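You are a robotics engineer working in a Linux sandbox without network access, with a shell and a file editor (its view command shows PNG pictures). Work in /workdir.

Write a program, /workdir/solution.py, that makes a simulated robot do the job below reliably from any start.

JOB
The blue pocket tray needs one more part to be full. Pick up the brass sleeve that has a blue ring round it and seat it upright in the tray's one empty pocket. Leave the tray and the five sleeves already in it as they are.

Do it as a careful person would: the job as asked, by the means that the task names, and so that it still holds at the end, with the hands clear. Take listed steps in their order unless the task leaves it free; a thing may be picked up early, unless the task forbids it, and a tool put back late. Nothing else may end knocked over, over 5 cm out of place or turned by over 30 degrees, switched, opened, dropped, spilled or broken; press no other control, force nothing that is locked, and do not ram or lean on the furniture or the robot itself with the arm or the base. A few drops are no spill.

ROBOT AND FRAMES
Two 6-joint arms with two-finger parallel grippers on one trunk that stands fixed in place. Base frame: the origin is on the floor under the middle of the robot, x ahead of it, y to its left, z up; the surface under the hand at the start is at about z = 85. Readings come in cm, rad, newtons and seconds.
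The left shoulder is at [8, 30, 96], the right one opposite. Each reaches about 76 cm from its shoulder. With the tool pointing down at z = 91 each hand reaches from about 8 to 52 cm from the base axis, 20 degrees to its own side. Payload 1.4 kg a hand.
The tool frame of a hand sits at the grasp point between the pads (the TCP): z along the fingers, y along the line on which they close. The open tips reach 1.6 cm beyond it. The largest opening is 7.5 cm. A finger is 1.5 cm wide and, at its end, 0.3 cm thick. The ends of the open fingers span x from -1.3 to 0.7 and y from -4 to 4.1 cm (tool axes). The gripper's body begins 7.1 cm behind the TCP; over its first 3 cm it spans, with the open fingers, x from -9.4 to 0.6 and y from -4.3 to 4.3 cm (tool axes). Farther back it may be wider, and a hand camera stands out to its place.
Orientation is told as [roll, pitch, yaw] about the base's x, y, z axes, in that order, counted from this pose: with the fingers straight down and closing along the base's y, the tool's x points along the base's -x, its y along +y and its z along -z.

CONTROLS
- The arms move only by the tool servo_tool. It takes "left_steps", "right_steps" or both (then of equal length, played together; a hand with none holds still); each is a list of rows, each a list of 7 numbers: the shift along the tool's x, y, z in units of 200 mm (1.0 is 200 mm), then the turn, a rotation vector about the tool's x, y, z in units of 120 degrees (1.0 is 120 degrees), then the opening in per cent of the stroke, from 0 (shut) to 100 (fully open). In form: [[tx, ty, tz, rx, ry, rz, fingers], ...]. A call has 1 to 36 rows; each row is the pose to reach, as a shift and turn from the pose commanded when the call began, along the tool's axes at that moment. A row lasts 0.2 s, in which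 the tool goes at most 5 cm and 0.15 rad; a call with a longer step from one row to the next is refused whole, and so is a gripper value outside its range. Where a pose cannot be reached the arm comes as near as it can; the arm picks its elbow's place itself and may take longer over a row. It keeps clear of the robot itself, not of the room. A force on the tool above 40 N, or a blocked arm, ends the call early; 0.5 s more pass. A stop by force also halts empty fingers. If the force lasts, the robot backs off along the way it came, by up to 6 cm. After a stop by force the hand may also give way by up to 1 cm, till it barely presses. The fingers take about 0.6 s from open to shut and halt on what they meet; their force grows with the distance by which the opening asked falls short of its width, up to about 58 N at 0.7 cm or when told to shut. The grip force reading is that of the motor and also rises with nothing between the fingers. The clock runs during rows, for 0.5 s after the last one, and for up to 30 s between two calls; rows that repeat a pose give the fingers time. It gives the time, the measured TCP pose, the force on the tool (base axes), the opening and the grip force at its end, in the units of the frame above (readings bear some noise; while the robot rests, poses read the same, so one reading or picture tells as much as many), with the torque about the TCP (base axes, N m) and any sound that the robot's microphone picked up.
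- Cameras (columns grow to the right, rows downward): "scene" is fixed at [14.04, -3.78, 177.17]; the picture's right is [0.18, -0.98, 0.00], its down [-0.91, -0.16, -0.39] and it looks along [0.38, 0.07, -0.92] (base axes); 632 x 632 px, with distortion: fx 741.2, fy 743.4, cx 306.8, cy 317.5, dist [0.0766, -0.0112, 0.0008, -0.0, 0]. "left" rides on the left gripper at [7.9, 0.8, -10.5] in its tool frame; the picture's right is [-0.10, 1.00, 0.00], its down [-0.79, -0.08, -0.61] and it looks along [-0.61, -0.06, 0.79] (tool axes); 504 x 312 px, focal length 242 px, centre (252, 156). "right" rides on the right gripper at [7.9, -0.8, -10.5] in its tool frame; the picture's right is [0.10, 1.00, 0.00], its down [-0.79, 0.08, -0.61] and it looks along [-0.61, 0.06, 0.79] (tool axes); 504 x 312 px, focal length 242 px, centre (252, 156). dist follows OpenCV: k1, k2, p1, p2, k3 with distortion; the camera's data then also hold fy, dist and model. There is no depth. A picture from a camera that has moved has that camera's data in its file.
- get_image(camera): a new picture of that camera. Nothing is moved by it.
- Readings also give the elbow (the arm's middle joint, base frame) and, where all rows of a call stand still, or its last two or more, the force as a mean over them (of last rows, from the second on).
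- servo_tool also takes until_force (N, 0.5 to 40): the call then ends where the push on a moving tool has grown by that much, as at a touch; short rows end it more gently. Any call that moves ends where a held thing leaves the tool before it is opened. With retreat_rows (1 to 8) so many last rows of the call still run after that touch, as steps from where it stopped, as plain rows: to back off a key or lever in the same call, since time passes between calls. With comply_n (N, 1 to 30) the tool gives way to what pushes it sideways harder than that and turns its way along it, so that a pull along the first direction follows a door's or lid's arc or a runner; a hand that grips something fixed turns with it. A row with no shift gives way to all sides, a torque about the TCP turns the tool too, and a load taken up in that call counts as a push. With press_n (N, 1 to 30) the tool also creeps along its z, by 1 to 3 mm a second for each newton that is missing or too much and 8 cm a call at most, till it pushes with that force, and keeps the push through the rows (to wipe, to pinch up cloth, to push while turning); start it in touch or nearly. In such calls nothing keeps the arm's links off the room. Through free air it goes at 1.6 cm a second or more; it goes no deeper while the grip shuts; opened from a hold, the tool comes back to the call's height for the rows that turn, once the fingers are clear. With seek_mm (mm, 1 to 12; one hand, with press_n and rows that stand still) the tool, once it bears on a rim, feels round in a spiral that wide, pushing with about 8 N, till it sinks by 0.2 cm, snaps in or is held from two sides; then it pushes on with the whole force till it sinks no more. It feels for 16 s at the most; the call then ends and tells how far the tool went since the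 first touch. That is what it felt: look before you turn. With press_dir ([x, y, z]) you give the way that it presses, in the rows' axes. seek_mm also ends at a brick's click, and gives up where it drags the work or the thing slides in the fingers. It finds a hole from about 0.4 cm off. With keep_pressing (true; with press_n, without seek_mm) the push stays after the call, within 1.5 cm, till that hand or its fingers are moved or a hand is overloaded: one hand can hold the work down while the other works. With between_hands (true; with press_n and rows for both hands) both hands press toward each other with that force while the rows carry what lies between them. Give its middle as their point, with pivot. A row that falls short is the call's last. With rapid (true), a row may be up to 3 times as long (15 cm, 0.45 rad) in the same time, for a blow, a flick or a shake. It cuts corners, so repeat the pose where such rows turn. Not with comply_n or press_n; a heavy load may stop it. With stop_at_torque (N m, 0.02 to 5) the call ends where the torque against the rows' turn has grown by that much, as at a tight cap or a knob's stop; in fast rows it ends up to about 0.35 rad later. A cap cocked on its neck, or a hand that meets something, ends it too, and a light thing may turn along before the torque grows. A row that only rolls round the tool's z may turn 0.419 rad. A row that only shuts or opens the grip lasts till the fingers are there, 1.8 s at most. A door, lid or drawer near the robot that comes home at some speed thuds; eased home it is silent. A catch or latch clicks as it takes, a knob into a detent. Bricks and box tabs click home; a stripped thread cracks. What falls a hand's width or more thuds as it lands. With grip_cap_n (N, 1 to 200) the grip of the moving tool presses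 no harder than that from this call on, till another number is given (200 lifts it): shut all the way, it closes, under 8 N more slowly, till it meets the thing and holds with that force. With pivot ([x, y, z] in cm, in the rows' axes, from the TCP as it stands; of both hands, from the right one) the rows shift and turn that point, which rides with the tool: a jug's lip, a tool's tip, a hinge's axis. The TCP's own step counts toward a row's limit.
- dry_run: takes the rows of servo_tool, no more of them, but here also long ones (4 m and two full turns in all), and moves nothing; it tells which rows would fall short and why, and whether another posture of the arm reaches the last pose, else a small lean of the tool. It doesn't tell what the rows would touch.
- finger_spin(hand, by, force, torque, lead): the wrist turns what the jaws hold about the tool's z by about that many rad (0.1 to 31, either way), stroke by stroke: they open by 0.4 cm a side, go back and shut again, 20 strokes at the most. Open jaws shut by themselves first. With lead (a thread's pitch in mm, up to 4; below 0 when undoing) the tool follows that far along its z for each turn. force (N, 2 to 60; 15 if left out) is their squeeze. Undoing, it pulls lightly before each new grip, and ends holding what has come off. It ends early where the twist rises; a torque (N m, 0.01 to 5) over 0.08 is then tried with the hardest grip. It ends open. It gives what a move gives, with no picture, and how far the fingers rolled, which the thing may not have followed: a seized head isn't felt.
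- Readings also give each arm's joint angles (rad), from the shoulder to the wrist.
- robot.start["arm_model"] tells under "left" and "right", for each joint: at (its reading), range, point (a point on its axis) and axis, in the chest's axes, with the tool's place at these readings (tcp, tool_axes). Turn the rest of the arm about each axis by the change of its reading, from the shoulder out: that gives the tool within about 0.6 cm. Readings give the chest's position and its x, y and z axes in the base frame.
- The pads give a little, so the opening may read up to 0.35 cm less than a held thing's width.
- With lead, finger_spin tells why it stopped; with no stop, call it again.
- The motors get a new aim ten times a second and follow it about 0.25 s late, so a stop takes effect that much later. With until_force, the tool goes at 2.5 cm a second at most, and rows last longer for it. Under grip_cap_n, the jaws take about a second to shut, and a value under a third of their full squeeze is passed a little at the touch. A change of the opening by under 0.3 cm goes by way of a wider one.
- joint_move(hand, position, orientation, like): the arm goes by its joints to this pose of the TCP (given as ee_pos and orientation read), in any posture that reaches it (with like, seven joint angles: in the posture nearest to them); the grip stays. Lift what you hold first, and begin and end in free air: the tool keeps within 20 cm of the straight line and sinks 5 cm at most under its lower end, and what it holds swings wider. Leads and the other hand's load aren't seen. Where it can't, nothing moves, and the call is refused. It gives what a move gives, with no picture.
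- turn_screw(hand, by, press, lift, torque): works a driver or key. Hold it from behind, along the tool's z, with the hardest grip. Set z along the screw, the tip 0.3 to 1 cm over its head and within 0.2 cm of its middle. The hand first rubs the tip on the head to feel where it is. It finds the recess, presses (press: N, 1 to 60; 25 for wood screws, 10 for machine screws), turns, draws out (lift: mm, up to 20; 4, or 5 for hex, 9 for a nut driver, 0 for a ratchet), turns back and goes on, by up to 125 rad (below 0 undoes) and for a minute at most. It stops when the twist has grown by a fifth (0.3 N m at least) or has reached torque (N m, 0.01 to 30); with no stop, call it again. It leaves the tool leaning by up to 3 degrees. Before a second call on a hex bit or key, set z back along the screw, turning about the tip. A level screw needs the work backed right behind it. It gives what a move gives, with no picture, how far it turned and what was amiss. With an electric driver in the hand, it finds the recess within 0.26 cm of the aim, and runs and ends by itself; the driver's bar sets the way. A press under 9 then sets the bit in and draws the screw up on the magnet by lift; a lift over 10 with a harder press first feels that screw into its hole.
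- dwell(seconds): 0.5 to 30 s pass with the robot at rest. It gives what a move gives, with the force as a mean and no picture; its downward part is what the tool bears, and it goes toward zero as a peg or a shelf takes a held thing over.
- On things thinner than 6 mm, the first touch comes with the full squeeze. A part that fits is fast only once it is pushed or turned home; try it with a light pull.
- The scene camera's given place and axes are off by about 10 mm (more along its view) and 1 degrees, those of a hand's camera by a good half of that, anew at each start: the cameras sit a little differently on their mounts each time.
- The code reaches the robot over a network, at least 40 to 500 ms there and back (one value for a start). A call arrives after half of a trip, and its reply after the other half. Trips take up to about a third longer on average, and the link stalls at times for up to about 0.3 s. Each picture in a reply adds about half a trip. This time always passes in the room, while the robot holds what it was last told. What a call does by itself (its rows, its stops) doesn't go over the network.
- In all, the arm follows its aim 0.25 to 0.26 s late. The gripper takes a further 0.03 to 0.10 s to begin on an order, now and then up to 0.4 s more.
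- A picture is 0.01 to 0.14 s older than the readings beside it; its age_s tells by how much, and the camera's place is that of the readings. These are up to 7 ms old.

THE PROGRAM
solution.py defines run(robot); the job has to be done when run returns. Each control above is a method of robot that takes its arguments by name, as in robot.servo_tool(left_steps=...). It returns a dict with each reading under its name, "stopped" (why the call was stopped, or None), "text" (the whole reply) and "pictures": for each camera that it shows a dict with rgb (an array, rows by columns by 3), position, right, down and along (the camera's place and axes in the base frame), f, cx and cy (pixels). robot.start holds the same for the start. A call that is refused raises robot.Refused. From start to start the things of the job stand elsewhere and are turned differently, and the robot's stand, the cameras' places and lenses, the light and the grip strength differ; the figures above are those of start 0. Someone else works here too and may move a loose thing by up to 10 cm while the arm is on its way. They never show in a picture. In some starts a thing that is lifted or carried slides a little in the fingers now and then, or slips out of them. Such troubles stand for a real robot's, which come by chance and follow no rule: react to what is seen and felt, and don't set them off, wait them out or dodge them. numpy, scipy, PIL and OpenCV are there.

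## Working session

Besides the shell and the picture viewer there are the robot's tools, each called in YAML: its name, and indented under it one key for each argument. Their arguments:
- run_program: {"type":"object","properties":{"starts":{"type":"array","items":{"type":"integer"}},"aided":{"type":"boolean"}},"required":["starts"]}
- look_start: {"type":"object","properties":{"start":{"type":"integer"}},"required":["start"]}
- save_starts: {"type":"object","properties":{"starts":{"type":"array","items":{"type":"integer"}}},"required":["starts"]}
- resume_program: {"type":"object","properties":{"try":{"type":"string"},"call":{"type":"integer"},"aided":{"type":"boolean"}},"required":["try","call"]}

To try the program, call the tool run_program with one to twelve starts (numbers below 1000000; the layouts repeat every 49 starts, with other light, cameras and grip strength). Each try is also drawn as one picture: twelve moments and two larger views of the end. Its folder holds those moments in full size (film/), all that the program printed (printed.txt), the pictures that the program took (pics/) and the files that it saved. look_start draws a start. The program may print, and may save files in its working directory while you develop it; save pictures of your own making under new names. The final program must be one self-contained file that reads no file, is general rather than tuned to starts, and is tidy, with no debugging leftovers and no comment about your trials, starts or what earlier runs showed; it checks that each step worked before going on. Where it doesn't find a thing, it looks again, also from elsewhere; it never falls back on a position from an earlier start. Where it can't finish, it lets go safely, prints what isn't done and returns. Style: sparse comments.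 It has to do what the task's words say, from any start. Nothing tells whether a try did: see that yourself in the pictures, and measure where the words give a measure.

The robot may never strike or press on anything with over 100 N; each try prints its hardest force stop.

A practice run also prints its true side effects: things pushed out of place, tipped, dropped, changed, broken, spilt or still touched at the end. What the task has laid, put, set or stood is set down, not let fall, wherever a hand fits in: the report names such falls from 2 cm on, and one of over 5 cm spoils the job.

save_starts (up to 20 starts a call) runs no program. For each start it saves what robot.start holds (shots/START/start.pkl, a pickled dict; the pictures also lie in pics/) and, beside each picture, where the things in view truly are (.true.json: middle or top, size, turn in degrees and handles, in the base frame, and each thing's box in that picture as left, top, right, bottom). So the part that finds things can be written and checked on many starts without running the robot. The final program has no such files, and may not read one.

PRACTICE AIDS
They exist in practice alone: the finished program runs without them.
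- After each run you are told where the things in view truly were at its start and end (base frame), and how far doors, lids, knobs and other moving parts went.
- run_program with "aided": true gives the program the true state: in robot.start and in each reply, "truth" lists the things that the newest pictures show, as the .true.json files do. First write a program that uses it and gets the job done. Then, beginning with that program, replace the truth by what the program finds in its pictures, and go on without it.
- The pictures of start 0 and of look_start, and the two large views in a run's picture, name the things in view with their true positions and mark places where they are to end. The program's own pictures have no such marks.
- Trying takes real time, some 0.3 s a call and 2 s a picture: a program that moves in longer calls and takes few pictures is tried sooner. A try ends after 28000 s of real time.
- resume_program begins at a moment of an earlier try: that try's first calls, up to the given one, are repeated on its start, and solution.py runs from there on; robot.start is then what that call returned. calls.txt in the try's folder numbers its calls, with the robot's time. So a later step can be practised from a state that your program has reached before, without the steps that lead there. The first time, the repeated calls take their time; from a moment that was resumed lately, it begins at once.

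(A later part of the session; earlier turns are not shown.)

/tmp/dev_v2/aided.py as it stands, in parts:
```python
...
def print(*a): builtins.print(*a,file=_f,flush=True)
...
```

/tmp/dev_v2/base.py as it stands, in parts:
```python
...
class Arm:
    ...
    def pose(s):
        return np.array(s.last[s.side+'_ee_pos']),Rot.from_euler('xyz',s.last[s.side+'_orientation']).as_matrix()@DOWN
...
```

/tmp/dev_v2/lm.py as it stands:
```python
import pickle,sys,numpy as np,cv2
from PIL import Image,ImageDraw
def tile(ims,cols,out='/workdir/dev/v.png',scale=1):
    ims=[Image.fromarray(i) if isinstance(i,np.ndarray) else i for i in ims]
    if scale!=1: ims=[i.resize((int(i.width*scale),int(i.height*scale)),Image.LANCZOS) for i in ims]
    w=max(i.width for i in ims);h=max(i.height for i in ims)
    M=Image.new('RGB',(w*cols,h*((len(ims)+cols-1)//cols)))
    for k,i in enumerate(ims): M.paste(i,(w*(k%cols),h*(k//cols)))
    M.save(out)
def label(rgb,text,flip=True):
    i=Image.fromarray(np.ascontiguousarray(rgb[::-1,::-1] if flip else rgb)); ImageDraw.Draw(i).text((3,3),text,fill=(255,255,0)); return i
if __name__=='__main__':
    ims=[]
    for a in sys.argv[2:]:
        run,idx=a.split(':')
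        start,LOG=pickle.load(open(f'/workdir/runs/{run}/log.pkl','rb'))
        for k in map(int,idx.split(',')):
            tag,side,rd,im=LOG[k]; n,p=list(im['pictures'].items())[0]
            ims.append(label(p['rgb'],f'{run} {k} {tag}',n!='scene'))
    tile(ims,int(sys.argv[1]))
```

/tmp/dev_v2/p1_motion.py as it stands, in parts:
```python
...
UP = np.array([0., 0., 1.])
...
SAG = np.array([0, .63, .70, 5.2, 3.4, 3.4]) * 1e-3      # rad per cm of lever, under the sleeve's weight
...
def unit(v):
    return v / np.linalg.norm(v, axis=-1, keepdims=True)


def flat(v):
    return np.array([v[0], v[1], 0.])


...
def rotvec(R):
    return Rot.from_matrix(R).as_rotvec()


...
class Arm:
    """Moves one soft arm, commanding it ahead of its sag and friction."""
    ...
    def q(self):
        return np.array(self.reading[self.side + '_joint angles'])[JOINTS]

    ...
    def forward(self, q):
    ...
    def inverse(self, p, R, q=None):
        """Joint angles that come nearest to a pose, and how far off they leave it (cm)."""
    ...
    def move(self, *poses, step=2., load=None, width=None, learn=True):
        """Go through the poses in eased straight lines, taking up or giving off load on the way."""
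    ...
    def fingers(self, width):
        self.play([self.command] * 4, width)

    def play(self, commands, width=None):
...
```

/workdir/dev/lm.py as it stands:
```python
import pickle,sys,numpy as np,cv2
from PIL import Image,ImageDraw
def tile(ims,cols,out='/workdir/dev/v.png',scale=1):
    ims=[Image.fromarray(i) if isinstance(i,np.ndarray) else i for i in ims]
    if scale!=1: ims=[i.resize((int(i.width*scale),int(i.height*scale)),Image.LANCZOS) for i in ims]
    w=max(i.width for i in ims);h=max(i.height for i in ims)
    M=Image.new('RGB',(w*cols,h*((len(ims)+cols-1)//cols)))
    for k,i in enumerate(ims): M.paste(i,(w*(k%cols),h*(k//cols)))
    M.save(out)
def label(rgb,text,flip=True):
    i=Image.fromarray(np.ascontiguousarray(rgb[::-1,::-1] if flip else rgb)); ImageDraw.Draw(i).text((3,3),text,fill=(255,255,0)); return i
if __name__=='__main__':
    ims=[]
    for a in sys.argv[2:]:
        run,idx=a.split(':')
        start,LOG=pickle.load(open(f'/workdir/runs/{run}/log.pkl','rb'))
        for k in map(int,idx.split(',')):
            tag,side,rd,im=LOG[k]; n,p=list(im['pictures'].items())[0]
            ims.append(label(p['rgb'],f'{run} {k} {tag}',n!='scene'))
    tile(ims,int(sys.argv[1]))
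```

resume_program:
  try: "018_start530"
  call: 23

```text
start 530: the program ran to its end; ended at 57 s after 5 calls; force stops 0; side effects: short sleeve is still touched; picture: runs/019_start530/film.png
truly, at the start (base frame, cm): blue-ringed brass sleeve middle [77.0, -9.0, 88.2], turned -83.0 degrees; front middle pocket top [55.1, 16.4, 85.6], turned -90.0 degrees; turned brass sleeve middle [55.1, 23.9, 88.9], turned -90.0 degrees; pocket tray middle [59.0, 16.4, 85.8], turned -90.0 degrees; turned brass sleeve middle [62.9, 23.9, 88.9], turned -74.0 degrees; turned brass sleeve middle [55.1, 8.9, 88.9], turned -90.0 degrees; turned brass sleeve middle [62.9, 16.4, 88.9], turned -90.0 degrees; turned brass sleeve middle [62.9, 8.9, 88.9], turned -27.0 degrees; cleaning cloth middle [81.0, -22.0, 85.3], its own corners [[74.3, -16.1, 85.1], [74.2, -16.7, 85.3], [74.6, -16.6, 85.4], [74.9, -16.2, 85.6]], 27% lying open; offcut tin middle [76.0, -53.5, 88.0], turned -90.0 degrees; brass offcut middle [76.0, -53.5, 85.7], turned -90.0 degrees; parts scale tare button middle [72.9, -0.1, 86.9], slid to -0.0 (shut 0.0, open 0.2)
truly, at the end (base frame, cm): blue-ringed brass sleeve middle [77.0, -8.9, 88.2], turned -83.0 degrees; front middle pocket top [55.1, 16.4, 85.6], turned -90.0 degrees; parts scale tare button middle [72.9, -0.1, 86.9], slid to -0.0 (shut 0.0, open 0.2); cleaning cloth middle [81.0, -22.0, 85.3], its own corners [[74.3, -16.1, 85.1], [74.2, -16.7, 85.3], [74.6, -16.6, 85.4], [74.9, -16.2, 85.6]], 27% lying open; parts scale middle [81.5, 5.4, 85.9], turned -90.0 degrees; ram back button middle [97.0, -12.0, 92.2], slid to -0.0 (shut 0.0, open 0.4); slide out button middle [97.0, -4.4, 92.2], slid to -0.0 (shut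 0.0, open 0.4); turned brass sleeve middle [62.9, 8.9, 88.9], turned -27.0 degrees; ram out button middle [97.0, -19.6, 92.2], slid to -0.0 (shut 0.0, open 0.4); slide back button middle [97.0, 3.2, 92.2], slid to -0.0 (shut 0.0, open 0.4); clamp release button middle [102.5, -12.0, 95.8], slid to -0.0 (shut 0.0, open 0.4); clamp button middle [102.5, -4.4, 95.8], slid to -0.0 (shut 0.0, open 0.4); turned brass sleeve middle [55.1, 8.9, 88.9], turned -90.0 degrees; turned brass sleeve middle [55.1, 23.9, 88.9], turned -90.0 degrees; feeder emergency stop middle [98.3, -26.8, 95.9], slid to 0.0 (shut 0.0, open 0.8); turned brass sleeve middle [62.9, 16.4, 88.9], turned -90.0 degrees
truly, parts that move: parts scale tare button slides from 0 (shut) to 2 (open) mm: -0 at the start, -0 to -0 on the way, -0 at the end; gauge plunger slides from 0 (shut) to 52 (open) mm: -0 at the start, -0 to -0 on the way, -0 at the end; ram back button slides from 0 (shut) to 4 (open) mm: -0 at the start, -0 to -0 on the way, -0 at the end; ram out button slides from 0 (shut) to 4 (open) mm: -0 at the start, -0 to -0 on the way, -0 at the end; slide out button slides from 0 (shut) to 4 (open) mm: -0 at the start, -0 to -0 on the way, -0 at the end; feeder emergency stop slides from 0 (shut) to 8 (open) mm: 0 at the start, 0 to 0 on the way, 0 at the end; slide back button slides from 0 (shut) to 4 (open) mm: -0 at the start, -0 to -0 on the way, -0 at the end; clamp release button slides from 0 (shut) to 4 (open) mm: -0 at the start, -0 to -0 on the way, -0 at the end
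q0 [ 0.318  1.098  0.85  -0.113  1.607 -0.007] lever [  0.    -70.532 -47.028 -22.043   0.164  -0.064] sag [ 0.    -0.044 -0.033 -0.115  0.001 -0.   ] 7.209060269218955
0.3 rise [-0.04 -0.06  0.13] err [0.468 0.24  1.969] 2.04 rot 0.055 dq [ 0.002 -0.008 -0.015 -0.032  0.001 -0.   ] [-10.8, -2.9, -2.2]
0.6 rise [0.05 0.   0.25] err [0.747 0.299 4.058] 4.14 rot 0.112 dq [ 0.    -0.027 -0.01  -0.076  0.     0.002] [-11.2, -4.3, -2.1]
0.7 rise [ 0.08 -0.02  0.3 ] err [0.82  0.351 4.75 ] 4.83 rot 0.130 dq [ 0.    -0.033 -0.009 -0.088  0.001  0.002] [-5.8, -1.6, -2.9]
STOP stopped in row 4 (right hand): the arm was blocked; the commanded pose is now the measured one
t: 57.4
left_ee_pos: [30.78, 31.61, 101.0]
left_orientation: [0.014, -0.482, -0.003]
left_contact_force: [0.2, -0.1, -0.7]
left_mean force: [1.52, -0.56, 0.65]
left_ft_torque: [-0.02, 0.02, 0.0]
left_grip_width: 7.51
left_finger_force: 0.0
left_joint angles: [-0.065, -0.361, 0.0, 2.028, 0.995, 1.553, -0.061]
left_elbow: [-1.29, 29.5, 120.72]
right_ee_pos: [75.24, -8.01, 94.21]
right_orientation: [-0.054, -1.307, 0.335]
right_contact_force: [0.9, 1.2, -0.2]
right_mean force: [4.31, 1.07, -1.99]
right_ft_torque: [0.07, 0.0, -0.08]
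right_grip_width: 5.42
right_finger_force: 57.8
right_joint angles: [0.316, 1.105, 0.0, 0.831, -0.101, 1.607, -0.005]
right_elbow: [30.29, -22.01, 107.91]
right joints allow a turn about the tool's z of: [1.92, -1.92]
chest position: [0.0, -0.0, 95.97]
chest axes: [[1.0, 0.0, 0.0], [0.0, 1.0, 0.0], [0.0, 0.0, 1.0]]
stops so far: 1
stopped in row 4 (right hand): t
0.8 rise [ 0.12 -0.06  0.1 ] err [0.873 0.421 5.695] 5.78 rot 0.153 dq [ 0.002 -0.043 -0.007 -0.104  0.    -0.002] [0.9, 1.2, -0.2]
```

```bash
cd /workdir; cat > dev/t10.py <<'E'
exec(open('dev/lib.py').read())
class R: pass
out=[]
for d in sorted(glob.glob('runs/01[4-8]*')):
    start,LOG=pickle.load(open(d+'/log.pkl','rb')); r=R(); r.start=start; best=None
    for k,e in enumerate(LOG):
        if e['cam']=='scene' or e['reading'][e['cam']+'_grip_width']>6: continue
        a=Arm(r,e['cam']); a.reading=e['reading']; J=a.forward(a.q)[2]; s=SAG*J[2]
        v=(np.linalg.norm(J[:3]@s),np.linalg.norm(J[3:]@s),k,a.q[2],np.degrees(np.arccos(-a.pose[1][2,2])))
        best=max(best or v,v)
    out.append((best,d))
for b,d in sorted(out)[-14:]: print(d,np.round(b,2))
E
python3 dev/t10.py; grep -A12 "== pick" runs/017_start516/trace.txt | head -5 >/dev/null; awk '/== pick/{c++} c==1' runs/017_start516/trace.txt | grep mv | head -12 | cut -c1-150;  awk '/== pick/{c++} c==1' runs/014_start182/trace.txt | grep mv | head -12 | cut -c1-150; sed -n 75,90p runs/018_start530/trace.txt | cut -c1-150
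```

```text
runs/015_start493 [ 6.05  0.16  8.    0.83 56.37]
runs/015_start496 [ 6.06  0.16  8.    0.82 56.53]
runs/015_start497 [ 6.18  0.17  8.    0.83 57.7 ]
runs/016_start506 [ 6.32  0.17  8.    0.91 59.11]
runs/018_start536 [ 6.34  0.17  8.    0.91 59.44]
runs/016_start509 [ 6.36  0.17  8.    0.88 59.45]
runs/018_start558 [ 6.37  0.17  8.    0.88 59.72]
runs/016_start513 [ 6.44  0.17  8.    0.95 60.83]
runs/018_start577 [  6.45   0.17 138.     1.12  64.01]
runs/018_start528 [  6.62   0.18 131.     0.84  63.55]
runs/017_start516 [ 7.31  0.19  8.    0.57 70.11]
runs/018_start530 [ 7.42  0.19 10.    0.85 74.91]
runs/014_start149 [ 7.52  0.19  8.    0.57 73.75]
runs/014_start182 [ 7.58  0.19  8.    0.58 74.59]
  mv l t35 [69.05  9.31 93.2 ] tilt 71 err [-0.02  0.19 -0.32] rot 0.5 q3 1.33 w 7.5 L0 skew [ 0. -1.  0.]
  mv l t38 [72.17  8.17 92.12] tilt 70 err [-0.02 -0.32  0.3 ] rot 0.6 q3 1.07 w 7.5 L0 skew [ 0. -2.  1.]
  mv l t40 [74.03  7.1  91.49] tilt 70 err [0.06 0.11 0.11] rot 0.6 q3 0.86 w 7.5 L0 skew [ 0. -2.  1.]
  mv l t44 [75.58  6.54 90.93] tilt 70 err [0.08 0.08 0.22] rot 0.3 q3 0.57 w 7.5 L0 skew [-0. -2.  1.]
  mv l t52 [68.08  9.12 94.35] tilt 70 err [-0.22  0.12 -1.2 ] rot 1.3 q3 1.37 w 5.4 L1 skew [-0. -2.  1.]
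  mv l t55 [59.12 11.82 94.36] tilt 70 err [-0.03 -0.05 -0.37] rot 1.2 q3 1.89 w 5.4 L1 skew [-0. -2.  1.]
  mv l t57 [59.12 11.82 92.47] tilt 70 err [-0.11  0.18 -0.15] rot 0.7 q3 1.93 w 5.4 L1 skew [-0. -2.  1.]
  mv l t59 [59.01 12.   90.58] tilt 69 err [ 0.12 -0.24  0.59] rot 1.0 q3 1.95 w 5.4 L1 skew [-0. -2.  1.]
  mv l t61 [59.13 11.76 91.07] tilt 70 err [-0.04  0.08 -0.1 ] rot 0.2 q3 1.95 w 5.4 L0 skew [-0. -2.  1.]
  mv l t65 [56.31 12.75 95.02] tilt 70 err [ 0.09  0.04 -0.16] rot 0.2 q3 2.03 w 7.5 L0 skew [-0. -2.  1.]
  mv l t71 [48.39 34.02 98.72] tilt 20 err [ 0.03  0.12 -0.09] rot 0.4 q3 1.25 w 7.5 L0 skew [-0. -2.  1.]
  mv l t76 [ 30.99  31.51 101.  ] tilt 27 err [-0.03  0.02  0.16] rot 0.4 q3 2.01 w 7.5 L0 skew [ 2. -1.  1.]
  mv l t38 [69.07  4.6  93.72] tilt 75 err [-0.09  0.03  0.01] rot 0.3 q3 1.28 w 7.49 L0 skew [-1.  2.  1.]
  mv l t40 [71.49  3.31 93.35] tilt 75 err [0.1  0.16 0.26] rot 0.6 q3 1.07 w 7.49 L0 skew [-2.  3.  1.]
  mv l t42 [73.22  2.47 92.76] tilt 75 err [ 0.09 -0.07  0.16] rot 0.6 q3 0.86 w 7.49 L0 skew [-2.  3.  2.]
  mv l t46 [74.79  1.81 92.29] tilt 74 err [-0.04  0.08  0.09] rot 0.3 q3 0.61 w 7.49 L0 skew [-2.  2.  2.]
  mv l t54 [67.43  4.9  95.59] tilt 75 err [-0.13 -0.01 -1.67] rot 1.7 q3 1.37 w 5.38 L1 skew [-2.  2.  2.]
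  mv l t57 [59.89  7.56 95.58] tilt 75 err [-0.11  0.04 -1.24] rot 1.9 q3 1.84 w 5.38 L1 skew [-2.  2.  2.]
  mv l t58 [59.88  7.59 93.68] tilt 74 err [ 0.   -0.05  0.13] rot 0.5 q3 1.86 w 5.38 L1 skew [-2.  2.  2.]
  mv l t60 [59.88  7.54 91.49] tilt 74 err [ 0.1  -0.07  0.88] rot 1.5 q3 1.89 w 5.38 L1 skew [-2.  2.  2.]
  mv l t62 [59.98  7.47 92.27] tilt 76 err [-0.01 -0.1  -0.17] rot 0.2 q3 1.90 w 5.38 L0 skew [-2.  2.  2.]
  mv l t66 [57.21  8.53 96.1 ] tilt 76 err [-0.13 -0.04 -0.43] rot 0.7 q3 2.00 w 7.49 L0 skew [-2.  2.  2.]
  mv l t74 [53.41 26.78 99.17] tilt 24 err [ 0.02  0.05 -0.07] rot 0.3 q3 0.99 w 7.49 L0 skew [-2.  2.  2.]
  mv l t81 [ 31.01  31.5  101.  ] tilt 30 err [0.06 0.03 0.05] rot 0.1 q3 2.06 w 7.49 L0 skew [-0.  2.  2.]
```

```bash
cd /workdir; cat dev/p1_motion.py > solution.py; cat >> solution.py <<'E'

import pickle
np.set_printoptions(precision=3, suppress=True, linewidth=200)
def run(robot):
    class R: pass
    r=R(); r.start=pickle.load(open('/workdir/runs/018_start530/log.pkl','rb'))[0]; r.servo_tool=robot.servo_tool
    a=Arm(r,'right'); a.reading=robot.dwell(seconds=.5); a.command=a.pose; a.width=0
    q0=a.q.copy(); p0=a.pose[0]; J=a.forward(q0)[2]; t=a.reading['t']
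    for shares in ([.3,.6],[.9,1.2,1.4,1.4],[1.4]*2,[1.4]*8,[1.4]*20,[1.3]*8,[1.2]*8,[1.1]*8,[1.]*8,[.9]*8,[.8]*8):
        qs=[q0+s*SAG*J[2] for s in shares]; qc=qs[-1]; c=a.forward(qc)[:2]
        try: a.play([a.forward(q)[:2] for q in qs])
        except Trouble as e: print('STOP',e)
        print(shares[-1],len(shares),'dt %.1f'%(a.reading['t']-t),'rise',a.pose[0]-p0,'%.2f'%np.linalg.norm(c[0]-a.pose[0]),'rot %.3f'%np.linalg.norm(rotvec(c[1]@a.pose[1].T)),'dq',qc-a.q,a.reading['right_contact_force'])
        t=a.reading['t']
        if a.stopped: break
E
```

```text
(no output)
```

resume_program:
  try: "018_start530"
  call: 23

```text
start 530: the program ran to its end; ended at 55 s after 4 calls; force stops 0; side effects: short sleeve is still touched; picture: runs/020_start530/film.png
truly, at the start (base frame, cm): blue-ringed brass sleeve middle [77.0, -9.0, 88.2], turned -83.0 degrees; front middle pocket top [55.1, 16.4, 85.6], turned -90.0 degrees; turned brass sleeve middle [55.1, 23.9, 88.9], turned -90.0 degrees; pocket tray middle [59.0, 16.4, 85.8], turned -90.0 degrees; turned brass sleeve middle [62.9, 23.9, 88.9], turned -74.0 degrees; turned brass sleeve middle [55.1, 8.9, 88.9], turned -90.0 degrees; turned brass sleeve middle [62.9, 16.4, 88.9], turned -90.0 degrees; turned brass sleeve middle [62.9, 8.9, 88.9], turned -27.0 degrees; cleaning cloth middle [81.0, -22.0, 85.3], its own corners [[74.3, -16.1, 85.1], [74.2, -16.7, 85.3], [74.6, -16.6, 85.4], [74.9, -16.2, 85.6]], 27% lying open; offcut tin middle [76.0, -53.5, 88.0], turned -90.0 degrees; brass offcut middle [76.0, -53.5, 85.7], turned -90.0 degrees; parts scale tare button middle [72.9, -0.1, 86.9], slid to -0.0 (shut 0.0, open 0.2)
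truly, at the end (base frame, cm): blue-ringed brass sleeve middle [76.9, -8.7, 88.2], turned -82.0 degrees; front middle pocket top [55.1, 16.4, 85.6], turned -90.0 degrees; parts scale tare button middle [72.9, -0.1, 86.9], slid to -0.0 (shut 0.0, open 0.2); cleaning cloth middle [81.0, -22.0, 85.3], its own corners [[74.3, -16.1, 85.1], [74.2, -16.7, 85.3], [74.6, -16.6, 85.4], [74.9, -16.2, 85.6]], 27% lying open; parts scale middle [81.5, 5.4, 85.9], turned -90.0 degrees; ram back button middle [97.0, -12.0, 92.2], slid to -0.0 (shut 0.0, open 0.4); slide out button middle [97.0, -4.4, 92.2], slid to -0.0 (shut 0.0, open 0.4); turned brass sleeve middle [62.9, 8.9, 88.9], turned -27.0 degrees; ram out button middle [97.0, -19.6, 92.2], slid to -0.0 (shut 0.0, open 0.4); slide back button middle [97.0, 3.2, 92.2], slid to -0.0 (shut 0.0, open 0.4); clamp release button middle [102.5, -12.0, 95.8], slid to -0.0 (shut 0.0, open 0.4); turned brass sleeve middle [55.1, 8.9, 88.9], turned -90.0 degrees; clamp button middle [102.5, -4.4, 95.8], slid to -0.0 (shut 0.0, open 0.4); turned brass sleeve middle [55.1, 23.9, 88.9], turned -90.0 degrees; turned brass sleeve middle [62.9, 16.4, 88.9], turned -90.0 degrees; feeder emergency stop middle [98.3, -26.8, 95.9], slid to 0.0 (shut 0.0, open 0.8)
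truly, parts that move: parts scale tare button slides from 0 (shut) to 2 (open) mm: -0 at the start, -0 to -0 on the way, -0 at the end; ram back button slides from 0 (shut) to 4 (open) mm: -0 at the start, -0 to -0 on the way, -0 at the end; slide out button slides from 0 (shut) to 4 (open) mm: -0 at the start, -0 to -0 on the way, -0 at the end; ram out button slides from 0 (shut) to 4 (open) mm: -0 at the start, -0 to -0 on the way, -0 at the end; slide back button slides from 0 (shut) to 4 (open) mm: -0 at the start, -0 to -0 on the way, -0 at the end; clamp release button slides from 0 (shut) to 4 (open) mm: -0 at the start, -0 to -0 on the way, -0 at the end; clamp button slides from 0 (shut) to 4 (open) mm: -0 at the start, -0 to -0 on the way, -0 at the end; feeder emergency stop slides from 0 (shut) to 8 (open) mm: 0 at the start, 0 to 0 on the way, 0 at the end
0.6 2 dt 1.1 rise [0.   0.03 0.31] 4.09 rot 0.107 dq [ 0.    -0.023 -0.018 -0.067 -0.002  0.003] [1.5, 0.0, -2.4]
1.4 4 dt 1.4 rise [0.29 0.3  1.51] 8.86 rot 0.224 dq [-0.001 -0.053 -0.039 -0.13   0.001  0.007] [-16.2, -5.9, -6.1]
STOP stopped in row 2 (right hand): the arm was blocked; the commanded pose is now the measured one
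1.4 2 dt 1.5 rise [-0.02  0.15  0.08] 10.32 rot 0.271 dq [-0.001 -0.065 -0.03  -0.174  0.001  0.003] [7.4, 2.2, -0.1]
```

```bash
cd /workdir; cat dev/p1_motion.py > solution.py; cat >> solution.py <<'E'

import pickle
np.set_printoptions(precision=2, suppress=True, linewidth=200)
def run(robot):
    class R: pass
    r=R(); r.start=pickle.load(open('/workdir/runs/018_start530/log.pkl','rb'))[0]; r.servo_tool=robot.servo_tool
    a=Arm(r,'right'); a.reading=robot.dwell(seconds=.5); a.command=a.pose; a.width=0
    q0=a.q.copy(); p0=a.pose[0]; J=a.forward(q0)[2]; S=SAG*J[2]; Y=np.eye(6)[0]/70
    def play(name,qs):
        c=a.forward(qs[-1])[:2]; e=''; b=a.pose[0]
        try: a.play([a.forward(q)[:2] for q in qs])
        except Trouble as x: e=str(x)[:18]
        if name or e: print(name,len(qs),e,'moved',a.pose[0]-b,'z %.1f err %.2f'%(a.pose[0][2]-p0[2],np.linalg.norm(c[0]-a.pose[0])),'rot %.3f'%np.linalg.norm(rotvec(c[1]@a.pose[1].T)))
        return not e
    def lift(top=1.4): return play('',[q0+s*S for s in (.3,.6,.9,1.2,top,top)])
    def down(y=0): 
        play('',[q0+s*S-y*s/1.4*Y for s in (1.2,.9,.6,.3,0,0)])
    lift()
    if all(play('static1',[q0+1.4*S]) for _ in range(3)): down()
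    for v in (.05,.15,.3,.6):
        lift()
        if play(f'lat{v}',[q0+1.4*S-v*k*Y for k in range(1,9)]): down(8*v)
    for v in (.1,.3):
        lift()
        if play(f'up{v}',[q0+(1.4+v*k/7)*S for k in range(1,7)]): down()
    for name,d in (('wrist only',[0,0,0,-.16,0,0]),('wrist only',[0,0,0,-.22,0,0]),('shoulder only',[0,-.05,-.025,0,0,0]),('shoulder only',[0,-.065,-.035,0,0,0]),('shoulder only',[0,-.08,-.04,0,0,0])):
        d=np.array(d)
        if play(name,[q0+d/2]+[q0+d]*10): play('',[q0+d/2,q0,q0])
E
```

```text
(no output)
```

resume_program:
  try: "018_start530"
  call: 23

```text
start 530: the program ran to its end; ended at 105 s after 21 calls; force stops 0; side effects: short sleeve is still touched; picture: runs/021_start530/film.png
truly, at the start (base frame, cm): blue-ringed brass sleeve middle [77.0, -9.0, 88.2], turned -83.0 degrees; front middle pocket top [55.1, 16.4, 85.6], turned -90.0 degrees; turned brass sleeve middle [55.1, 23.9, 88.9], turned -90.0 degrees; pocket tray middle [59.0, 16.4, 85.8], turned -90.0 degrees; turned brass sleeve middle [62.9, 23.9, 88.9], turned -74.0 degrees; turned brass sleeve middle [55.1, 8.9, 88.9], turned -90.0 degrees; turned brass sleeve middle [62.9, 16.4, 88.9], turned -90.0 degrees; turned brass sleeve middle [62.9, 8.9, 88.9], turned -27.0 degrees; cleaning cloth middle [81.0, -22.0, 85.3], its own corners [[74.3, -16.1, 85.1], [74.2, -16.7, 85.3], [74.6, -16.6, 85.4], [74.9, -16.2, 85.6]], 27% lying open; offcut tin middle [76.0, -53.5, 88.0], turned -90.0 degrees; brass offcut middle [76.0, -53.5, 85.7], turned -90.0 degrees; parts scale tare button middle [72.9, -0.1, 86.9], slid to -0.0 (shut 0.0, open 0.2)
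truly, at the end (base frame, cm): blue-ringed brass sleeve middle [75.7, -9.0, 88.3], turned -80.0 degrees; front middle pocket top [55.1, 16.4, 85.6], turned -90.0 degrees; parts scale tare button middle [72.9, -0.1, 86.9], slid to -0.0 (shut 0.0, open 0.2); cleaning cloth middle [81.0, -22.0, 85.3], its own corners [[74.3, -16.1, 85.1], [74.2, -16.7, 85.3], [74.6, -16.6, 85.4], [74.9, -16.2, 85.6]], 27% lying open; parts scale middle [81.5, 5.4, 85.9], turned -90.0 degrees; turned brass sleeve middle [62.9, 8.9, 88.9], turned -27.0 degrees; ram back button middle [97.0, -12.0, 92.2], slid to -0.0 (shut 0.0, open 0.4); slide out button middle [97.0, -4.4, 92.2], slid to -0.0 (shut 0.0, open 0.4); ram out button middle [97.0, -19.6, 92.2], slid to -0.0 (shut 0.0, open 0.4); slide back button middle [97.0, 3.2, 92.2], slid to -0.0 (shut 0.0, open 0.4); turned brass sleeve middle [55.1, 8.9, 88.9], turned -90.0 degrees; clamp release button middle [102.5, -12.0, 95.8], slid to -0.0 (shut 0.0, open 0.4); turned brass sleeve middle [62.9, 16.4, 88.9], turned -90.0 degrees; turned brass sleeve middle [55.1, 23.9, 88.9], turned -90.0 degrees; clamp button middle [102.5, -4.4, 95.8], slid to -0.0 (shut 0.0, open 0.4); feeder emergency stop middle [98.3, -26.8, 95.9], slid to 0.0 (shut 0.0, open 0.8)
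truly, parts that move: parts scale tare button slides from 0 (shut) to 2 (open) mm: -0 at the start, -0 to -0 on the way, -0 at the end; ram back button slides from 0 (shut) to 4 (open) mm: -0 at the start, -0 to -0 on the way, -0 at the end; slide out button slides from 0 (shut) to 4 (open) mm: -0 at the start, -0 to -0 on the way, -0 at the end; ram out button slides from 0 (shut) to 4 (open) mm: -0 at the start, -0 to -0 on the way, -0 at the end; slide back button slides from 0 (shut) to 4 (open) mm: -0 at the start, -0 to -0 on the way, -0 at the end; clamp release button slides from 0 (shut) to 4 (open) mm: -0 at the start, -0 to -0 on the way, -0 at the end; clamp button slides from 0 (shut) to 4 (open) mm: -0 at the start, -0 to -0 on the way, -0 at the end; feeder emergency stop slides from 0 (shut) to 8 (open) mm: 0 at the start, 0 to 0 on the way, 0 at the end
 6 stopped in row 6 ( moved [ 0.02 -0.03  0.1 ] z 0.1 err 10.31 rot 0.266
static1 1 stopped in row 3 ( moved [ 0.06  0.08 -0.03] z 0.1 err 10.32 rot 0.249
 6 stopped in row 6 ( moved [-0.05 -0.02 -0.1 ] z -0.0 err 10.43 rot 0.252
lat0.05 8 stopped in row 10  moved [-0.16 -0.26 -0.02] z -0.0 err 10.49 rot 0.270
 6 stopped in row 6 ( moved [ 0.2   0.26 -0.04] z -0.1 err 10.49 rot 0.245
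lat0.15 8 stopped in row 10  moved [ 0.04 -0.93 -0.08] z -0.2 err 10.60 rot 0.254
 6 stopped in row 6 ( moved [-0.11  0.48 -0.11] z -0.3 err 10.71 rot 0.254
lat0.3 8 stopped in row 10  moved [ 0.45 -1.64 -0.03] z -0.3 err 10.74 rot 0.256
 6 stopped in row 6 ( moved [-0.47  1.53 -0.06] z -0.4 err 10.81 rot 0.259
lat0.6 8 stopped in row 10  moved [ 1.   -3.97  0.02] z -0.3 err 10.80 rot 0.257
 6 stopped in row 7 ( moved [-1.08  4.51 -0.05] z -0.4 err 10.82 rot 0.255
up0.1 6 stopped in row 8 ( moved [-0.18 -0.05  0.04] z -0.4 err 11.45 rot 0.270
 6 stopped in row 6 ( moved [0.06 0.04 0.32] z -0.0 err 10.48 rot 0.251
up0.3 6 stopped in row 8 ( moved [0.16 0.11 1.72] z 1.7 err 10.68 rot 0.252
wrist only 11 stopped in row 11  moved [ 0.49  0.1  -1.94] z -0.3 err 3.93 rot 0.119
wrist only 11 stopped in row 11  moved [0.41 0.18 0.76] z 0.5 err 4.56 rot 0.128
shoulder only 11 stopped in row 11  moved [-1.18 -0.37 -1.05] z -0.5 err 5.23 rot 0.102
shoulder only 11  moved [-0.18 -0.15  0.51] z -0.0 err 6.28 rot 0.135
shoulder only 11 stopped in row 11  moved [-0.41 -0.07  0.  ] z -0.5 err 8.07 rot 0.175
```

```bash
cd /workdir; cat dev/p1_motion.py > solution.py; cat >> solution.py <<'E'

import pickle
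np.set_printoptions(precision=3, suppress=True, linewidth=200)
def run(robot):
    class R: pass
    r=R(); r.start=pickle.load(open('/workdir/runs/018_start530/log.pkl','rb'))[0]; r.servo_tool=robot.servo_tool
    a=Arm(r,'right'); a.reading=robot.dwell(seconds=.5); a.command=a.pose; a.width=0
    p0,R0=a.pose; inw=unit(a.base-flat(p0))
    def rep(name,f):
        e=''; b=a.pose[0]
        try: f()
        except Trouble as x: e=str(x)[:18]
        c=a.command
        print(name,e,'at',(a.pose[0]-p0).round(1),'moved %.2f err %.2f'%(np.linalg.norm(a.pose[0]-b),np.linalg.norm(c[0]-a.pose[0])),'rot %.3f'%np.linalg.norm(rotvec(c[1]@a.pose[1].T)),'dq',(a.inverse(*c)[0]-a.q)[1:4],a.reading['right_contact_force'])
        return not e
    if not rep('lift',lambda: a.move((p0+18*inw+4*UP,R0),load=1,step=.8)): return
    for d in (18,12,8,4,0):
        if not rep(f'go{d}',lambda: a.move((p0+d*inw+4*UP,R0),step=.8)): return
        if not rep('  static',lambda: a.play([a.command]*2)): return
        if not rep('  static',lambda: a.play([a.command]*6)): return
E
```

```text
(no output)
```

resume_program:
  try: "018_start530"
  call: 23

```text
start 530: the program ran to its end; ended at 58 s after 2 calls; force stops 0; side effects: short sleeve is still touched; picture: runs/022_start530/film.png
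truly, at the start (base frame, cm): blue-ringed brass sleeve middle [77.0, -9.0, 88.2], turned -83.0 degrees; front middle pocket top [55.1, 16.4, 85.6], turned -90.0 degrees; turned brass sleeve middle [55.1, 23.9, 88.9], turned -90.0 degrees; pocket tray middle [59.0, 16.4, 85.8], turned -90.0 degrees; turned brass sleeve middle [62.9, 23.9, 88.9], turned -74.0 degrees; turned brass sleeve middle [55.1, 8.9, 88.9], turned -90.0 degrees; turned brass sleeve middle [62.9, 16.4, 88.9], turned -90.0 degrees; turned brass sleeve middle [62.9, 8.9, 88.9], turned -27.0 degrees; cleaning cloth middle [81.0, -22.0, 85.3], its own corners [[74.3, -16.1, 85.1], [74.2, -16.7, 85.3], [74.6, -16.6, 85.4], [74.9, -16.2, 85.6]], 27% lying open; offcut tin middle [76.0, -53.5, 88.0], turned -90.0 degrees; brass offcut middle [76.0, -53.5, 85.7], turned -90.0 degrees; parts scale tare button middle [72.9, -0.1, 86.9], slid to -0.0 (shut 0.0, open 0.2)
truly, at the end (base frame, cm): blue-ringed brass sleeve middle [58.4, -14.2, 88.4], turned -82.0 degrees; front middle pocket top [55.1, 16.4, 85.6], turned -90.0 degrees; parts scale tare button middle [72.9, -0.1, 86.9], slid to -0.0 (shut 0.0, open 0.2); turned brass sleeve middle [55.1, 8.9, 88.9], turned -90.0 degrees; turned brass sleeve middle [62.9, 8.9, 88.9], turned -27.0 degrees; cleaning cloth middle [81.0, -22.0, 85.3], its own corners [[74.3, -16.1, 85.1], [74.2, -16.7, 85.3], [74.6, -16.6, 85.4], [74.9, -16.2, 85.6]], 27% lying open; turned brass sleeve middle [55.1, 23.9, 88.9], turned -90.0 degrees; turned brass sleeve middle [62.9, 16.4, 88.9], turned -90.0 degrees; pocket tray middle [59.0, 16.4, 85.8], turned -90.0 degrees; parts scale middle [81.5, 5.4, 85.9], turned -90.0 degrees; turned brass sleeve middle [62.9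, 23.9, 88.9], turned -74.0 degrees; gauge plunger middle [81.0, -41.0, 105.2], slid to -0.0 (shut 0.0, open 5.2); ram back button middle [97.0, -12.0, 92.2], slid to -0.0 (shut 0.0, open 0.4); ram out button middle [97.0, -19.6, 92.2], slid to -0.0 (shut 0.0, open 0.4); slide out button middle [97.0, -4.4, 92.2], slid to -0.0 (shut 0.0, open 0.4); feeder emergency stop middle [98.3, -26.8, 95.9], slid to 0.0 (shut 0.0, open 0.8)
truly, parts that move: parts scale tare button slides from 0 (shut) to 2 (open) mm: -0 at the start, -0 to -0 on the way, -0 at the end; ram back button slides from 0 (shut) to 4 (open) mm: -0 at the start, -0 to -0 on the way, -0 at the end; slide out button slides from 0 (shut) to 4 (open) mm: -0 at the start, -0 to -0 on the way, -0 at the end; ram out button slides from 0 (shut) to 4 (open) mm: -0 at the start, -0 to -0 on the way, -0 at the end; slide back button slides from 0 (shut) to 4 (open) mm: -0 at the start, -0 to -0 on the way, -0 at the end; clamp release button slides from 0 (shut) to 4 (open) mm: -0 at the start, -0 to -0 on the way, -0 at the end; clamp button slides from 0 (shut) to 4 (open) mm: -0 at the start, -0 to -0 on the way, -0 at the end; feeder emergency stop slides from 0 (shut) to 8 (open) mm: 0 at the start, 0 to 0 on the way, 0 at the end
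lift stopped in row 29  at [-18.3  -5.5   0.1] moved 19.14 err 0.00 rot 0.000 dq [-0.002  0.     0.002] [-1.0, -0.6, -1.1]
```

```bash
cd /workdir; cat > dev/t11.py <<'E'
exec(open('dev/lib.py').read())
class R: pass
for d in ['runs/017_start516','runs/014_start149','runs/014_start182','runs/018_start528','runs/018_start530']:
    start,LOG=pickle.load(open(d+'/log.pkl','rb')); r=R(); r.start=start; n=0
    for k,e in enumerate(LOG):
        s=e['cam']
        if s=='scene' or e['reading'][s+'_grip_width']>6: continue
        a=Arm(r,s); a.reading=e['reading']; J=a.forward(a.q)[2]; g=SAG*J[2]
        if np.linalg.norm(J[3:]@g)<.165 or n>3: continue
        n+=1
        print(d[5:],k,s,'%.1f %.3f'%(np.linalg.norm(J[:3]@g),np.linalg.norm(J[3:]@g)),a.q,e['reading'][s+'_contact_force'],e['reading'][s+'_ft_torque'],e['reading'][s+'_finger_force'])
print(np.array(start['arm_model']['right']['range']))
E
python3 dev/t11.py; grep "mv" runs/014_start149/trace.txt | sed -n 8,16p | cut -c1-150
```

```text
017_start516 8 left 7.3 0.187 [0.32 1.26 0.57 0.08 1.57 0.02] [-5.9, 1.9, 0.5] [-0.03, -0.11, -0.01] 57.9
017_start516 9 left 6.5 0.179 [ 0.32  0.79  1.37 -0.22  1.57  0.02] [6.5, -2.5, -6.6] [0.04, 0.11, -0.03] 57.9
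017_start516 10 left 5.8 0.172 [ 0.33  0.46  1.89 -0.41  1.57  0.02] [5.5, -0.4, -6.6] [0.09, 0.18, 0.04] 57.7
014_start149 8 right 7.5 0.192 [0.38 1.26 0.57 0.02 1.52 0.04] [-3.4, -2.2, 1.4] [-0.03, 0.0, 0.03] 60.0
014_start149 9 right 6.7 0.184 [ 0.38  0.8   1.36 -0.28  1.52  0.04] [6.9, 3.4, -6.1] [0.0, 0.14, -0.02] 60.2
014_start149 10 right 6.7 0.184 [ 0.59  0.75  1.43 -0.31  1.52  0.04] [4.9, 3.0, -6.8] [0.01, 0.02, 0.02] 59.5
014_start182 8 left 7.6 0.193 [ 0.38  1.26  0.58 -0.01  1.55  0.03] [3.7, -0.6, 1.0] [0.03, 0.12, -0.04] 50.3
014_start182 9 left 6.8 0.185 [ 0.38  0.81  1.37 -0.31  1.54  0.04] [7.6, -3.2, -6.9] [0.05, 0.08, 0.01] 49.8
014_start182 10 left 6.1 0.178 [ 0.38  0.52  1.84 -0.49  1.52  0.03] [5.5, -2.3, -6.5] [0.02, 0.11, 0.02] 49.9
018_start528 28 left 6.6 0.173 [0.68 1.06 0.93 0.06 1.55 0.  ] [-3.4, 3.1, 1.5] [-0.07, 0.03, -0.03] 55.6
018_start528 29 left 6.3 0.169 [0.67 0.97 1.02 0.1  1.55 0.  ] [0.8, -1.4, -7.4] [-0.05, -0.04, 0.02] 55.1
018_start528 30 left 6.5 0.174 [0.68 1.02 0.89 0.14 1.55 0.01] [-8.2, 6.9, -4.9] [0.01, 0.0, -0.02] 55.4
018_start528 38 left 6.5 0.172 [0.68 1.05 0.95 0.07 1.55 0.  ] [-3.2, 2.7, 0.6] [0.01, 0.08, -0.05] 55.1
018_start530 10 right 7.4 0.192 [ 0.32  1.1   0.85 -0.11  1.61 -0.01] [-3.2, -1.9, 0.3] [0.15, 0.02, 0.04] 57.2
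[[-2.58  3.02]
 [-1.54  2.06]
 [ 0.    0.  ]
 [ 0.03  3.05]
 [-1.54  1.54]
 [ 0.03  3.11]
 [-2.06  2.06]]
  mv r t43 [72.86 -2.3  92.77] tilt 73 err [ 0.02 -0.02  0.28] rot 0.4 q3 0.86 w 7.5 L0 skew [ 2.  1. -2.]
  mv r t46 [74.41 -1.65 92.27] tilt 73 err [ 0.06 -0.01  0.26] rot 0.5 q3 0.59 w 7.5 L0 skew [ 2.  1. -2.]
  mv r t54 [67.1  -4.62 95.71] tilt 74 err [-0.07 -0.02 -1.42] rot 1.6 q3 1.36 w 5.38 L1 skew [ 2.  1. -2.]
  mv r t58 [59.37  7.19 95.78] tilt 74 err [ 0.09  0.03 -1.05] rot 1.3 q3 1.43 w 5.38 L1 skew [ 2.  1. -2.]
  mv r t59 [59.37  7.25 93.9 ] tilt 74 err [-0.08  0.   -0.1 ] rot 0.3 q3 1.48 w 5.38 L1 skew [ 2.  1. -2.]
  mv r t61 [59.29  7.25 91.7 ] tilt 74 err [0.21 0.15 1.04] rot 1.3 q3 1.50 w 5.38 L1 skew [ 2.  1. -2.]
  mv r t63 [59.5   7.4  92.64] tilt 75 err [-0.01 -0.11 -0.15] rot 0.3 q3 1.50 w 5.38 L0 skew [ 2.  1. -2.]
  mv r t66 [57.01  5.6  96.44] tilt 75 err [ 0.07 -0.02 -0.62] rot 0.7 q3 1.62 w 7.47 L0 skew [ 2.  1. -2.]
  mv r t71 [ 31.   -31.48 101.  ] tilt 30 err [ 0.06 -0.07  0.21] rot 0.8 q3 2.06 w 7.47 L0 skew [ 2.  1. -2.]
```

```bash
cd /workdir; grep "#9 " runs/014_start149/trace.txt; cat > solution.py <<'E'
def run(robot):
    for n in (1,2,6):
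        r=robot.servo_tool(right_steps=[[0,0,0,0,0,0,0]]*n)
        print(n,r['stopped'],r['right_ee_pos'],r['right_orientation'],r['right_contact_force'])
        if r['stopped']: break
    print(r['text'][:300], '...', r['text'][-600:])
E
```

```text
    #9 c21 right
```

resume_program:
  try: "014_start149"
  call: 21

```text
start 149: the program ran to its end; ended at 58 s after 3 calls; force stops 0; side effects: short sleeve is still touched; picture: runs/023_start149/film.png
truly, at the start (base frame, cm): blue-ringed brass sleeve middle [75.3, -0.8, 88.2], turned 60.0 degrees; front middle pocket top [60.1, 27.9, 85.6], turned -90.0 degrees; turned brass sleeve middle [60.1, 35.4, 88.9], turned -90.0 degrees; turned brass sleeve middle [60.1, 20.4, 88.9], turned -90.0 degrees; pocket tray middle [64.0, 27.9, 85.8], turned -90.0 degrees; turned brass sleeve middle [67.9, 27.9, 88.9], turned -90.0 degrees; turned brass sleeve middle [67.9, 35.4, 88.9], turned -74.0 degrees; turned brass sleeve middle [67.9, 20.4, 88.9], turned -27.0 degrees; parts scale tare button middle [77.9, 11.4, 86.9], slid to -0.0 (shut 0.0, open 0.2)
truly, at the end (base frame, cm): blue-ringed brass sleeve middle [67.8, -4.0, 89.6], turned 61.0 degrees; front middle pocket top [60.1, 27.9, 85.6], turned -90.0 degrees; parts scale tare button middle [77.9, 11.4, 86.9], slid to -0.0 (shut 0.0, open 0.2); turned brass sleeve middle [67.9, 20.4, 88.9], turned -27.0 degrees; turned brass sleeve middle [60.1, 20.4, 88.9], turned -90.0 degrees; cleaning cloth middle [86.0, -22.0, 85.3], its own corners [[79.3, -16.1, 85.1], [79.2, -16.7, 85.3], [79.6, -16.6, 85.4], [79.9, -16.2, 85.6]], 27% lying open; parts scale middle [86.5, 16.9, 85.9], turned -90.0 degrees; turned brass sleeve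 middle [60.1, 35.4, 88.9], turned -90.0 degrees; turned brass sleeve middle [67.9, 27.9, 88.9], turned -90.0 degrees; pocket tray middle [64.0, 27.9, 85.8], turned -90.0 degrees; slide out button middle [102.0, -4.4, 92.2], slid to -0.0 (shut 0.0, open 0.4); ram back button middle [102.0, -12.0, 92.2], slid to -0.0 (shut 0.0, open 0.4); ram out button middle [102.0, -19.6, 92.2], slid to -0.0 (shut 0.0, open 0.4); turned brass sleeve middle [67.9, 35.4, 88.9], turned -74.0 degrees; clamp button middle [107.5, -4.4, 95.8], slid to -0.0 (shut 0.0, open 0.4); cycle start button middle [107.5, 3.2, 95.8], slid to -0.0 (shut 0.0, open 0.4)
truly, parts that move: parts scale tare button slides from 0 (shut) to 2 (open) mm: -0 at the start, -0 to -0 on the way, -0 at the end; ram back button slides from 0 (shut) to 4 (open) mm: -0 at the start, -0 to -0 on the way, -0 at the end; ram out button slides from 0 (shut) to 4 (open) mm: -0 at the start, -0 to -0 on the way, -0 at the end; slide out button slides from 0 (shut) to 4 (open) mm: -0 at the start, -0 to -0 on the way, -0 at the end; clamp button slides from 0 (shut) to 4 (open) mm: -0 at the start, -0 to -0 on the way, -0 at the end; cycle start button slides from 0 (shut) to 4 (open) mm: -0 at the start, -0 to -0 on the way, -0 at the end
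1 None [67.04, -4.64, 94.3] [0.164, -1.255, 0.26] [7.0, 2.3, -6.2]
2 None [67.03, -4.64, 94.3] [0.164, -1.255, 0.26] [6.3, 2.6, -6.8]
6 None [67.03, -4.64, 94.31] [0.164, -1.255, 0.26] [6.7, 2.3, -6.1]
t: 58.1
left_ee_pos: [30.85, 31.57, 100.93]
left_orientation: [-0.019, -0.464, 0.009]
left_contact_force: [2.7, -0.1, 1.1]
left_mean force: [1.8, -0.6, 0.72]
left_ft_torque: [0.01, -0.08, 0.06]
left_grip_width: 7.5
left_finger_force: 0.1
left_joint angles: [-0.086, -0.342, 0.0, 2.012, 1.011, 1.517,  ... : [-0.086, -0.342, 0.0, 2.012, 1.011, 1.517, -0.07]
left_elbow: [-0.79, 29.38, 120.92]
right_ee_pos: [67.03, -4.64, 94.31]
right_orientation: [0.164, -1.255, 0.26]
right_contact_force: [6.7, 2.3, -6.1]
right_mean force: [7.12, 2.94, -6.29]
right_ft_torque: [-0.03, 0.11, -0.02]
right_grip_width: 5.38
right_finger_force: 59.6
right_joint angles: [0.379, 0.798, 0.0, 1.363, -0.278, 1.518, 0.037]
right_elbow: [25.39, -22.3, 114.5]
right joints allow a turn about the tool's z of: [1.92, -2.094]
chest position: [0.01, 0.02, 96.02]
chest axes: [[1.0, 0.0, -0.0001], [0.0, 1.0, 0.0], [0.0001, 0.0, 1.0]]
```

```bash
cd /workdir; cat dev/p1_motion.py > solution.py; cat >> solution.py <<'E'

import pickle
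np.set_printoptions(precision=3, suppress=True, linewidth=200)
def run(robot):
    class R: pass
    r=R(); r.start=pickle.load(open('/workdir/runs/018_start530/log.pkl','rb'))[0]; r.servo_tool=robot.servo_tool
    a=Arm(r,'right'); a.reading=robot.dwell(seconds=.5); a.command=a.pose
    p0,R0=a.pose; inw=unit(a.base-flat(p0))
    def rep(name,f):
        e=''; b=a.pose[0]
        try: f()
        except Trouble as x: e=str(x)[:18]
        c=a.command
        print(name,e,'at',(a.pose[0]-p0).round(1),'moved %.2f err %.2f'%(np.linalg.norm(a.pose[0]-b),np.linalg.norm(c[0]-a.pose[0])),'rot %.3f'%np.linalg.norm(rotvec(c[1]@a.pose[1].T)),'dq',(a.inverse(*c)[0]-a.q)[1:4],a.reading['right_contact_force'],a.gap)
        return not e
    rep('in',lambda: a.move((p0-.9*inw-.2*UP,R0),step=.6))
    rep('close',lambda: a.fingers(0))
    if not rep('lift',lambda: a.move((p0+2*inw+3.2*UP,R0),load=1,step=.8)): return
    if not rep('  static',lambda: a.play([a.command]*2)): return
    if not rep('go',lambda: a.move((p0+18*inw+3.2*UP,R0),step=2)): return
E
```

```text
(no output)
```

resume_program:
  try: "018_start530"
  call: 21

```text
start 530: the program ran to its end; ended at 56 s after 4 calls; force stops 0; side effects: short sleeve is still touched; picture: runs/024_start530/film.png
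truly, at the start (base frame, cm): blue-ringed brass sleeve middle [77.0, -9.0, 88.2], turned -83.0 degrees; front middle pocket top [55.1, 16.4, 85.6], turned -90.0 degrees; turned brass sleeve middle [55.1, 23.9, 88.9], turned -90.0 degrees; pocket tray middle [59.0, 16.4, 85.8], turned -90.0 degrees; turned brass sleeve middle [62.9, 23.9, 88.9], turned -74.0 degrees; turned brass sleeve middle [55.1, 8.9, 88.9], turned -90.0 degrees; turned brass sleeve middle [62.9, 16.4, 88.9], turned -90.0 degrees; turned brass sleeve middle [62.9, 8.9, 88.9], turned -27.0 degrees; cleaning cloth middle [81.0, -22.0, 85.3], its own corners [[74.3, -16.1, 85.1], [74.2, -16.7, 85.3], [74.6, -16.6, 85.4], [74.9, -16.2, 85.6]], 27% lying open; offcut tin middle [76.0, -53.5, 88.0], turned -90.0 degrees; brass offcut middle [76.0, -53.5, 85.7], turned -90.0 degrees; parts scale tare button middle [72.9, -0.1, 86.9], slid to -0.0 (shut 0.0, open 0.2)
truly, at the end (base frame, cm): blue-ringed brass sleeve middle [73.6, -9.8, 88.2], turned -82.0 degrees; front middle pocket top [55.1, 16.4, 85.6], turned -90.0 degrees; parts scale tare button middle [72.9, -0.1, 86.9], slid to -0.0 (shut 0.0, open 0.2); cleaning cloth middle [81.0, -22.0, 85.3], its own corners [[74.3, -16.1, 85.1], [74.2, -16.7, 85.3], [74.6, -16.6, 85.4], [74.9, -16.2, 85.6]], 27% lying open; parts scale middle [81.5, 5.4, 85.9], turned -90.0 degrees; turned brass sleeve middle [62.9, 8.9, 88.9], turned -27.0 degrees; ram back button middle [97.0, -12.0, 92.2], slid to -0.0 (shut 0.0, open 0.4); slide out button middle [97.0, -4.4, 92.2], slid to -0.0 (shut 0.0, open 0.4); ram out button middle [97.0, -19.6, 92.2], slid to -0.0 (shut 0.0, open 0.4); turned brass sleeve middle [55.1, 8.9, 88.9], turned -90.0 degrees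; slide back button middle [97.0, 3.2, 92.2], slid to -0.0 (shut 0.0, open 0.4); turned brass sleeve middle [62.9, 16.4, 88.9], turned -90.0 degrees; turned brass sleeve middle [55.1, 23.9, 88.9], turned -90.0 degrees; clamp release button middle [102.5, -12.0, 95.8], slid to -0.0 (shut 0.0, open 0.4); pocket tray middle [59.0, 16.4, 85.8], turned -90.0 degrees; clamp button middle [102.5, -4.4, 95.8], slid to -0.0 (shut 0.0, open 0.4)
truly, parts that move: parts scale tare button slides from 0 (shut) to 2 (open) mm: -0 at the start, -0 to -0 on the way, -0 at the end; gauge plunger slides from 0 (shut) to 52 (open) mm: -0 at the start, -0 to -0 on the way, -0 at the end; ram back button slides from 0 (shut) to 4 (open) mm: -0 at the start, -0 to -0 on the way, -0 at the end; ram out button slides from 0 (shut) to 4 (open) mm: -0 at the start, -0 to -0 on the way, -0 at the end; slide out button slides from 0 (shut) to 4 (open) mm: -0 at the start, -0 to -0 on the way, -0 at the end; feeder emergency stop slides from 0 (shut) to 8 (open) mm: 0 at the start, 0 to 0 on the way, 0 at the end; slide back button slides from 0 (shut) to 4 (open) mm: -0 at the start, -0 to -0 on the way, -0 at the end; clamp release button slides from 0 (shut) to 4 (open) mm: -0 at the start, -0 to -0 on the way, -0 at the end
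in  at [ 0.8  0.4 -0.8] moved 1.23 err 0.06 rot 0.002 dq [-0.003  0.001  0.   ] [-10.2, -3.8, -0.5] 7.51
close  at [ 1.   0.4 -0.8] moved 0.16 err 0.16 rot 0.007 dq [-0.013  0.028 -0.019] [-1.0, -0.1, 1.1] 5.42
lift stopped in row 11  at [-2.6 -0.9 -0.8] moved 3.79 err 0.00 rot 0.000 dq [ 0.001 -0.003  0.001] [-1.5, -1.5, -2.2] 5.39
```

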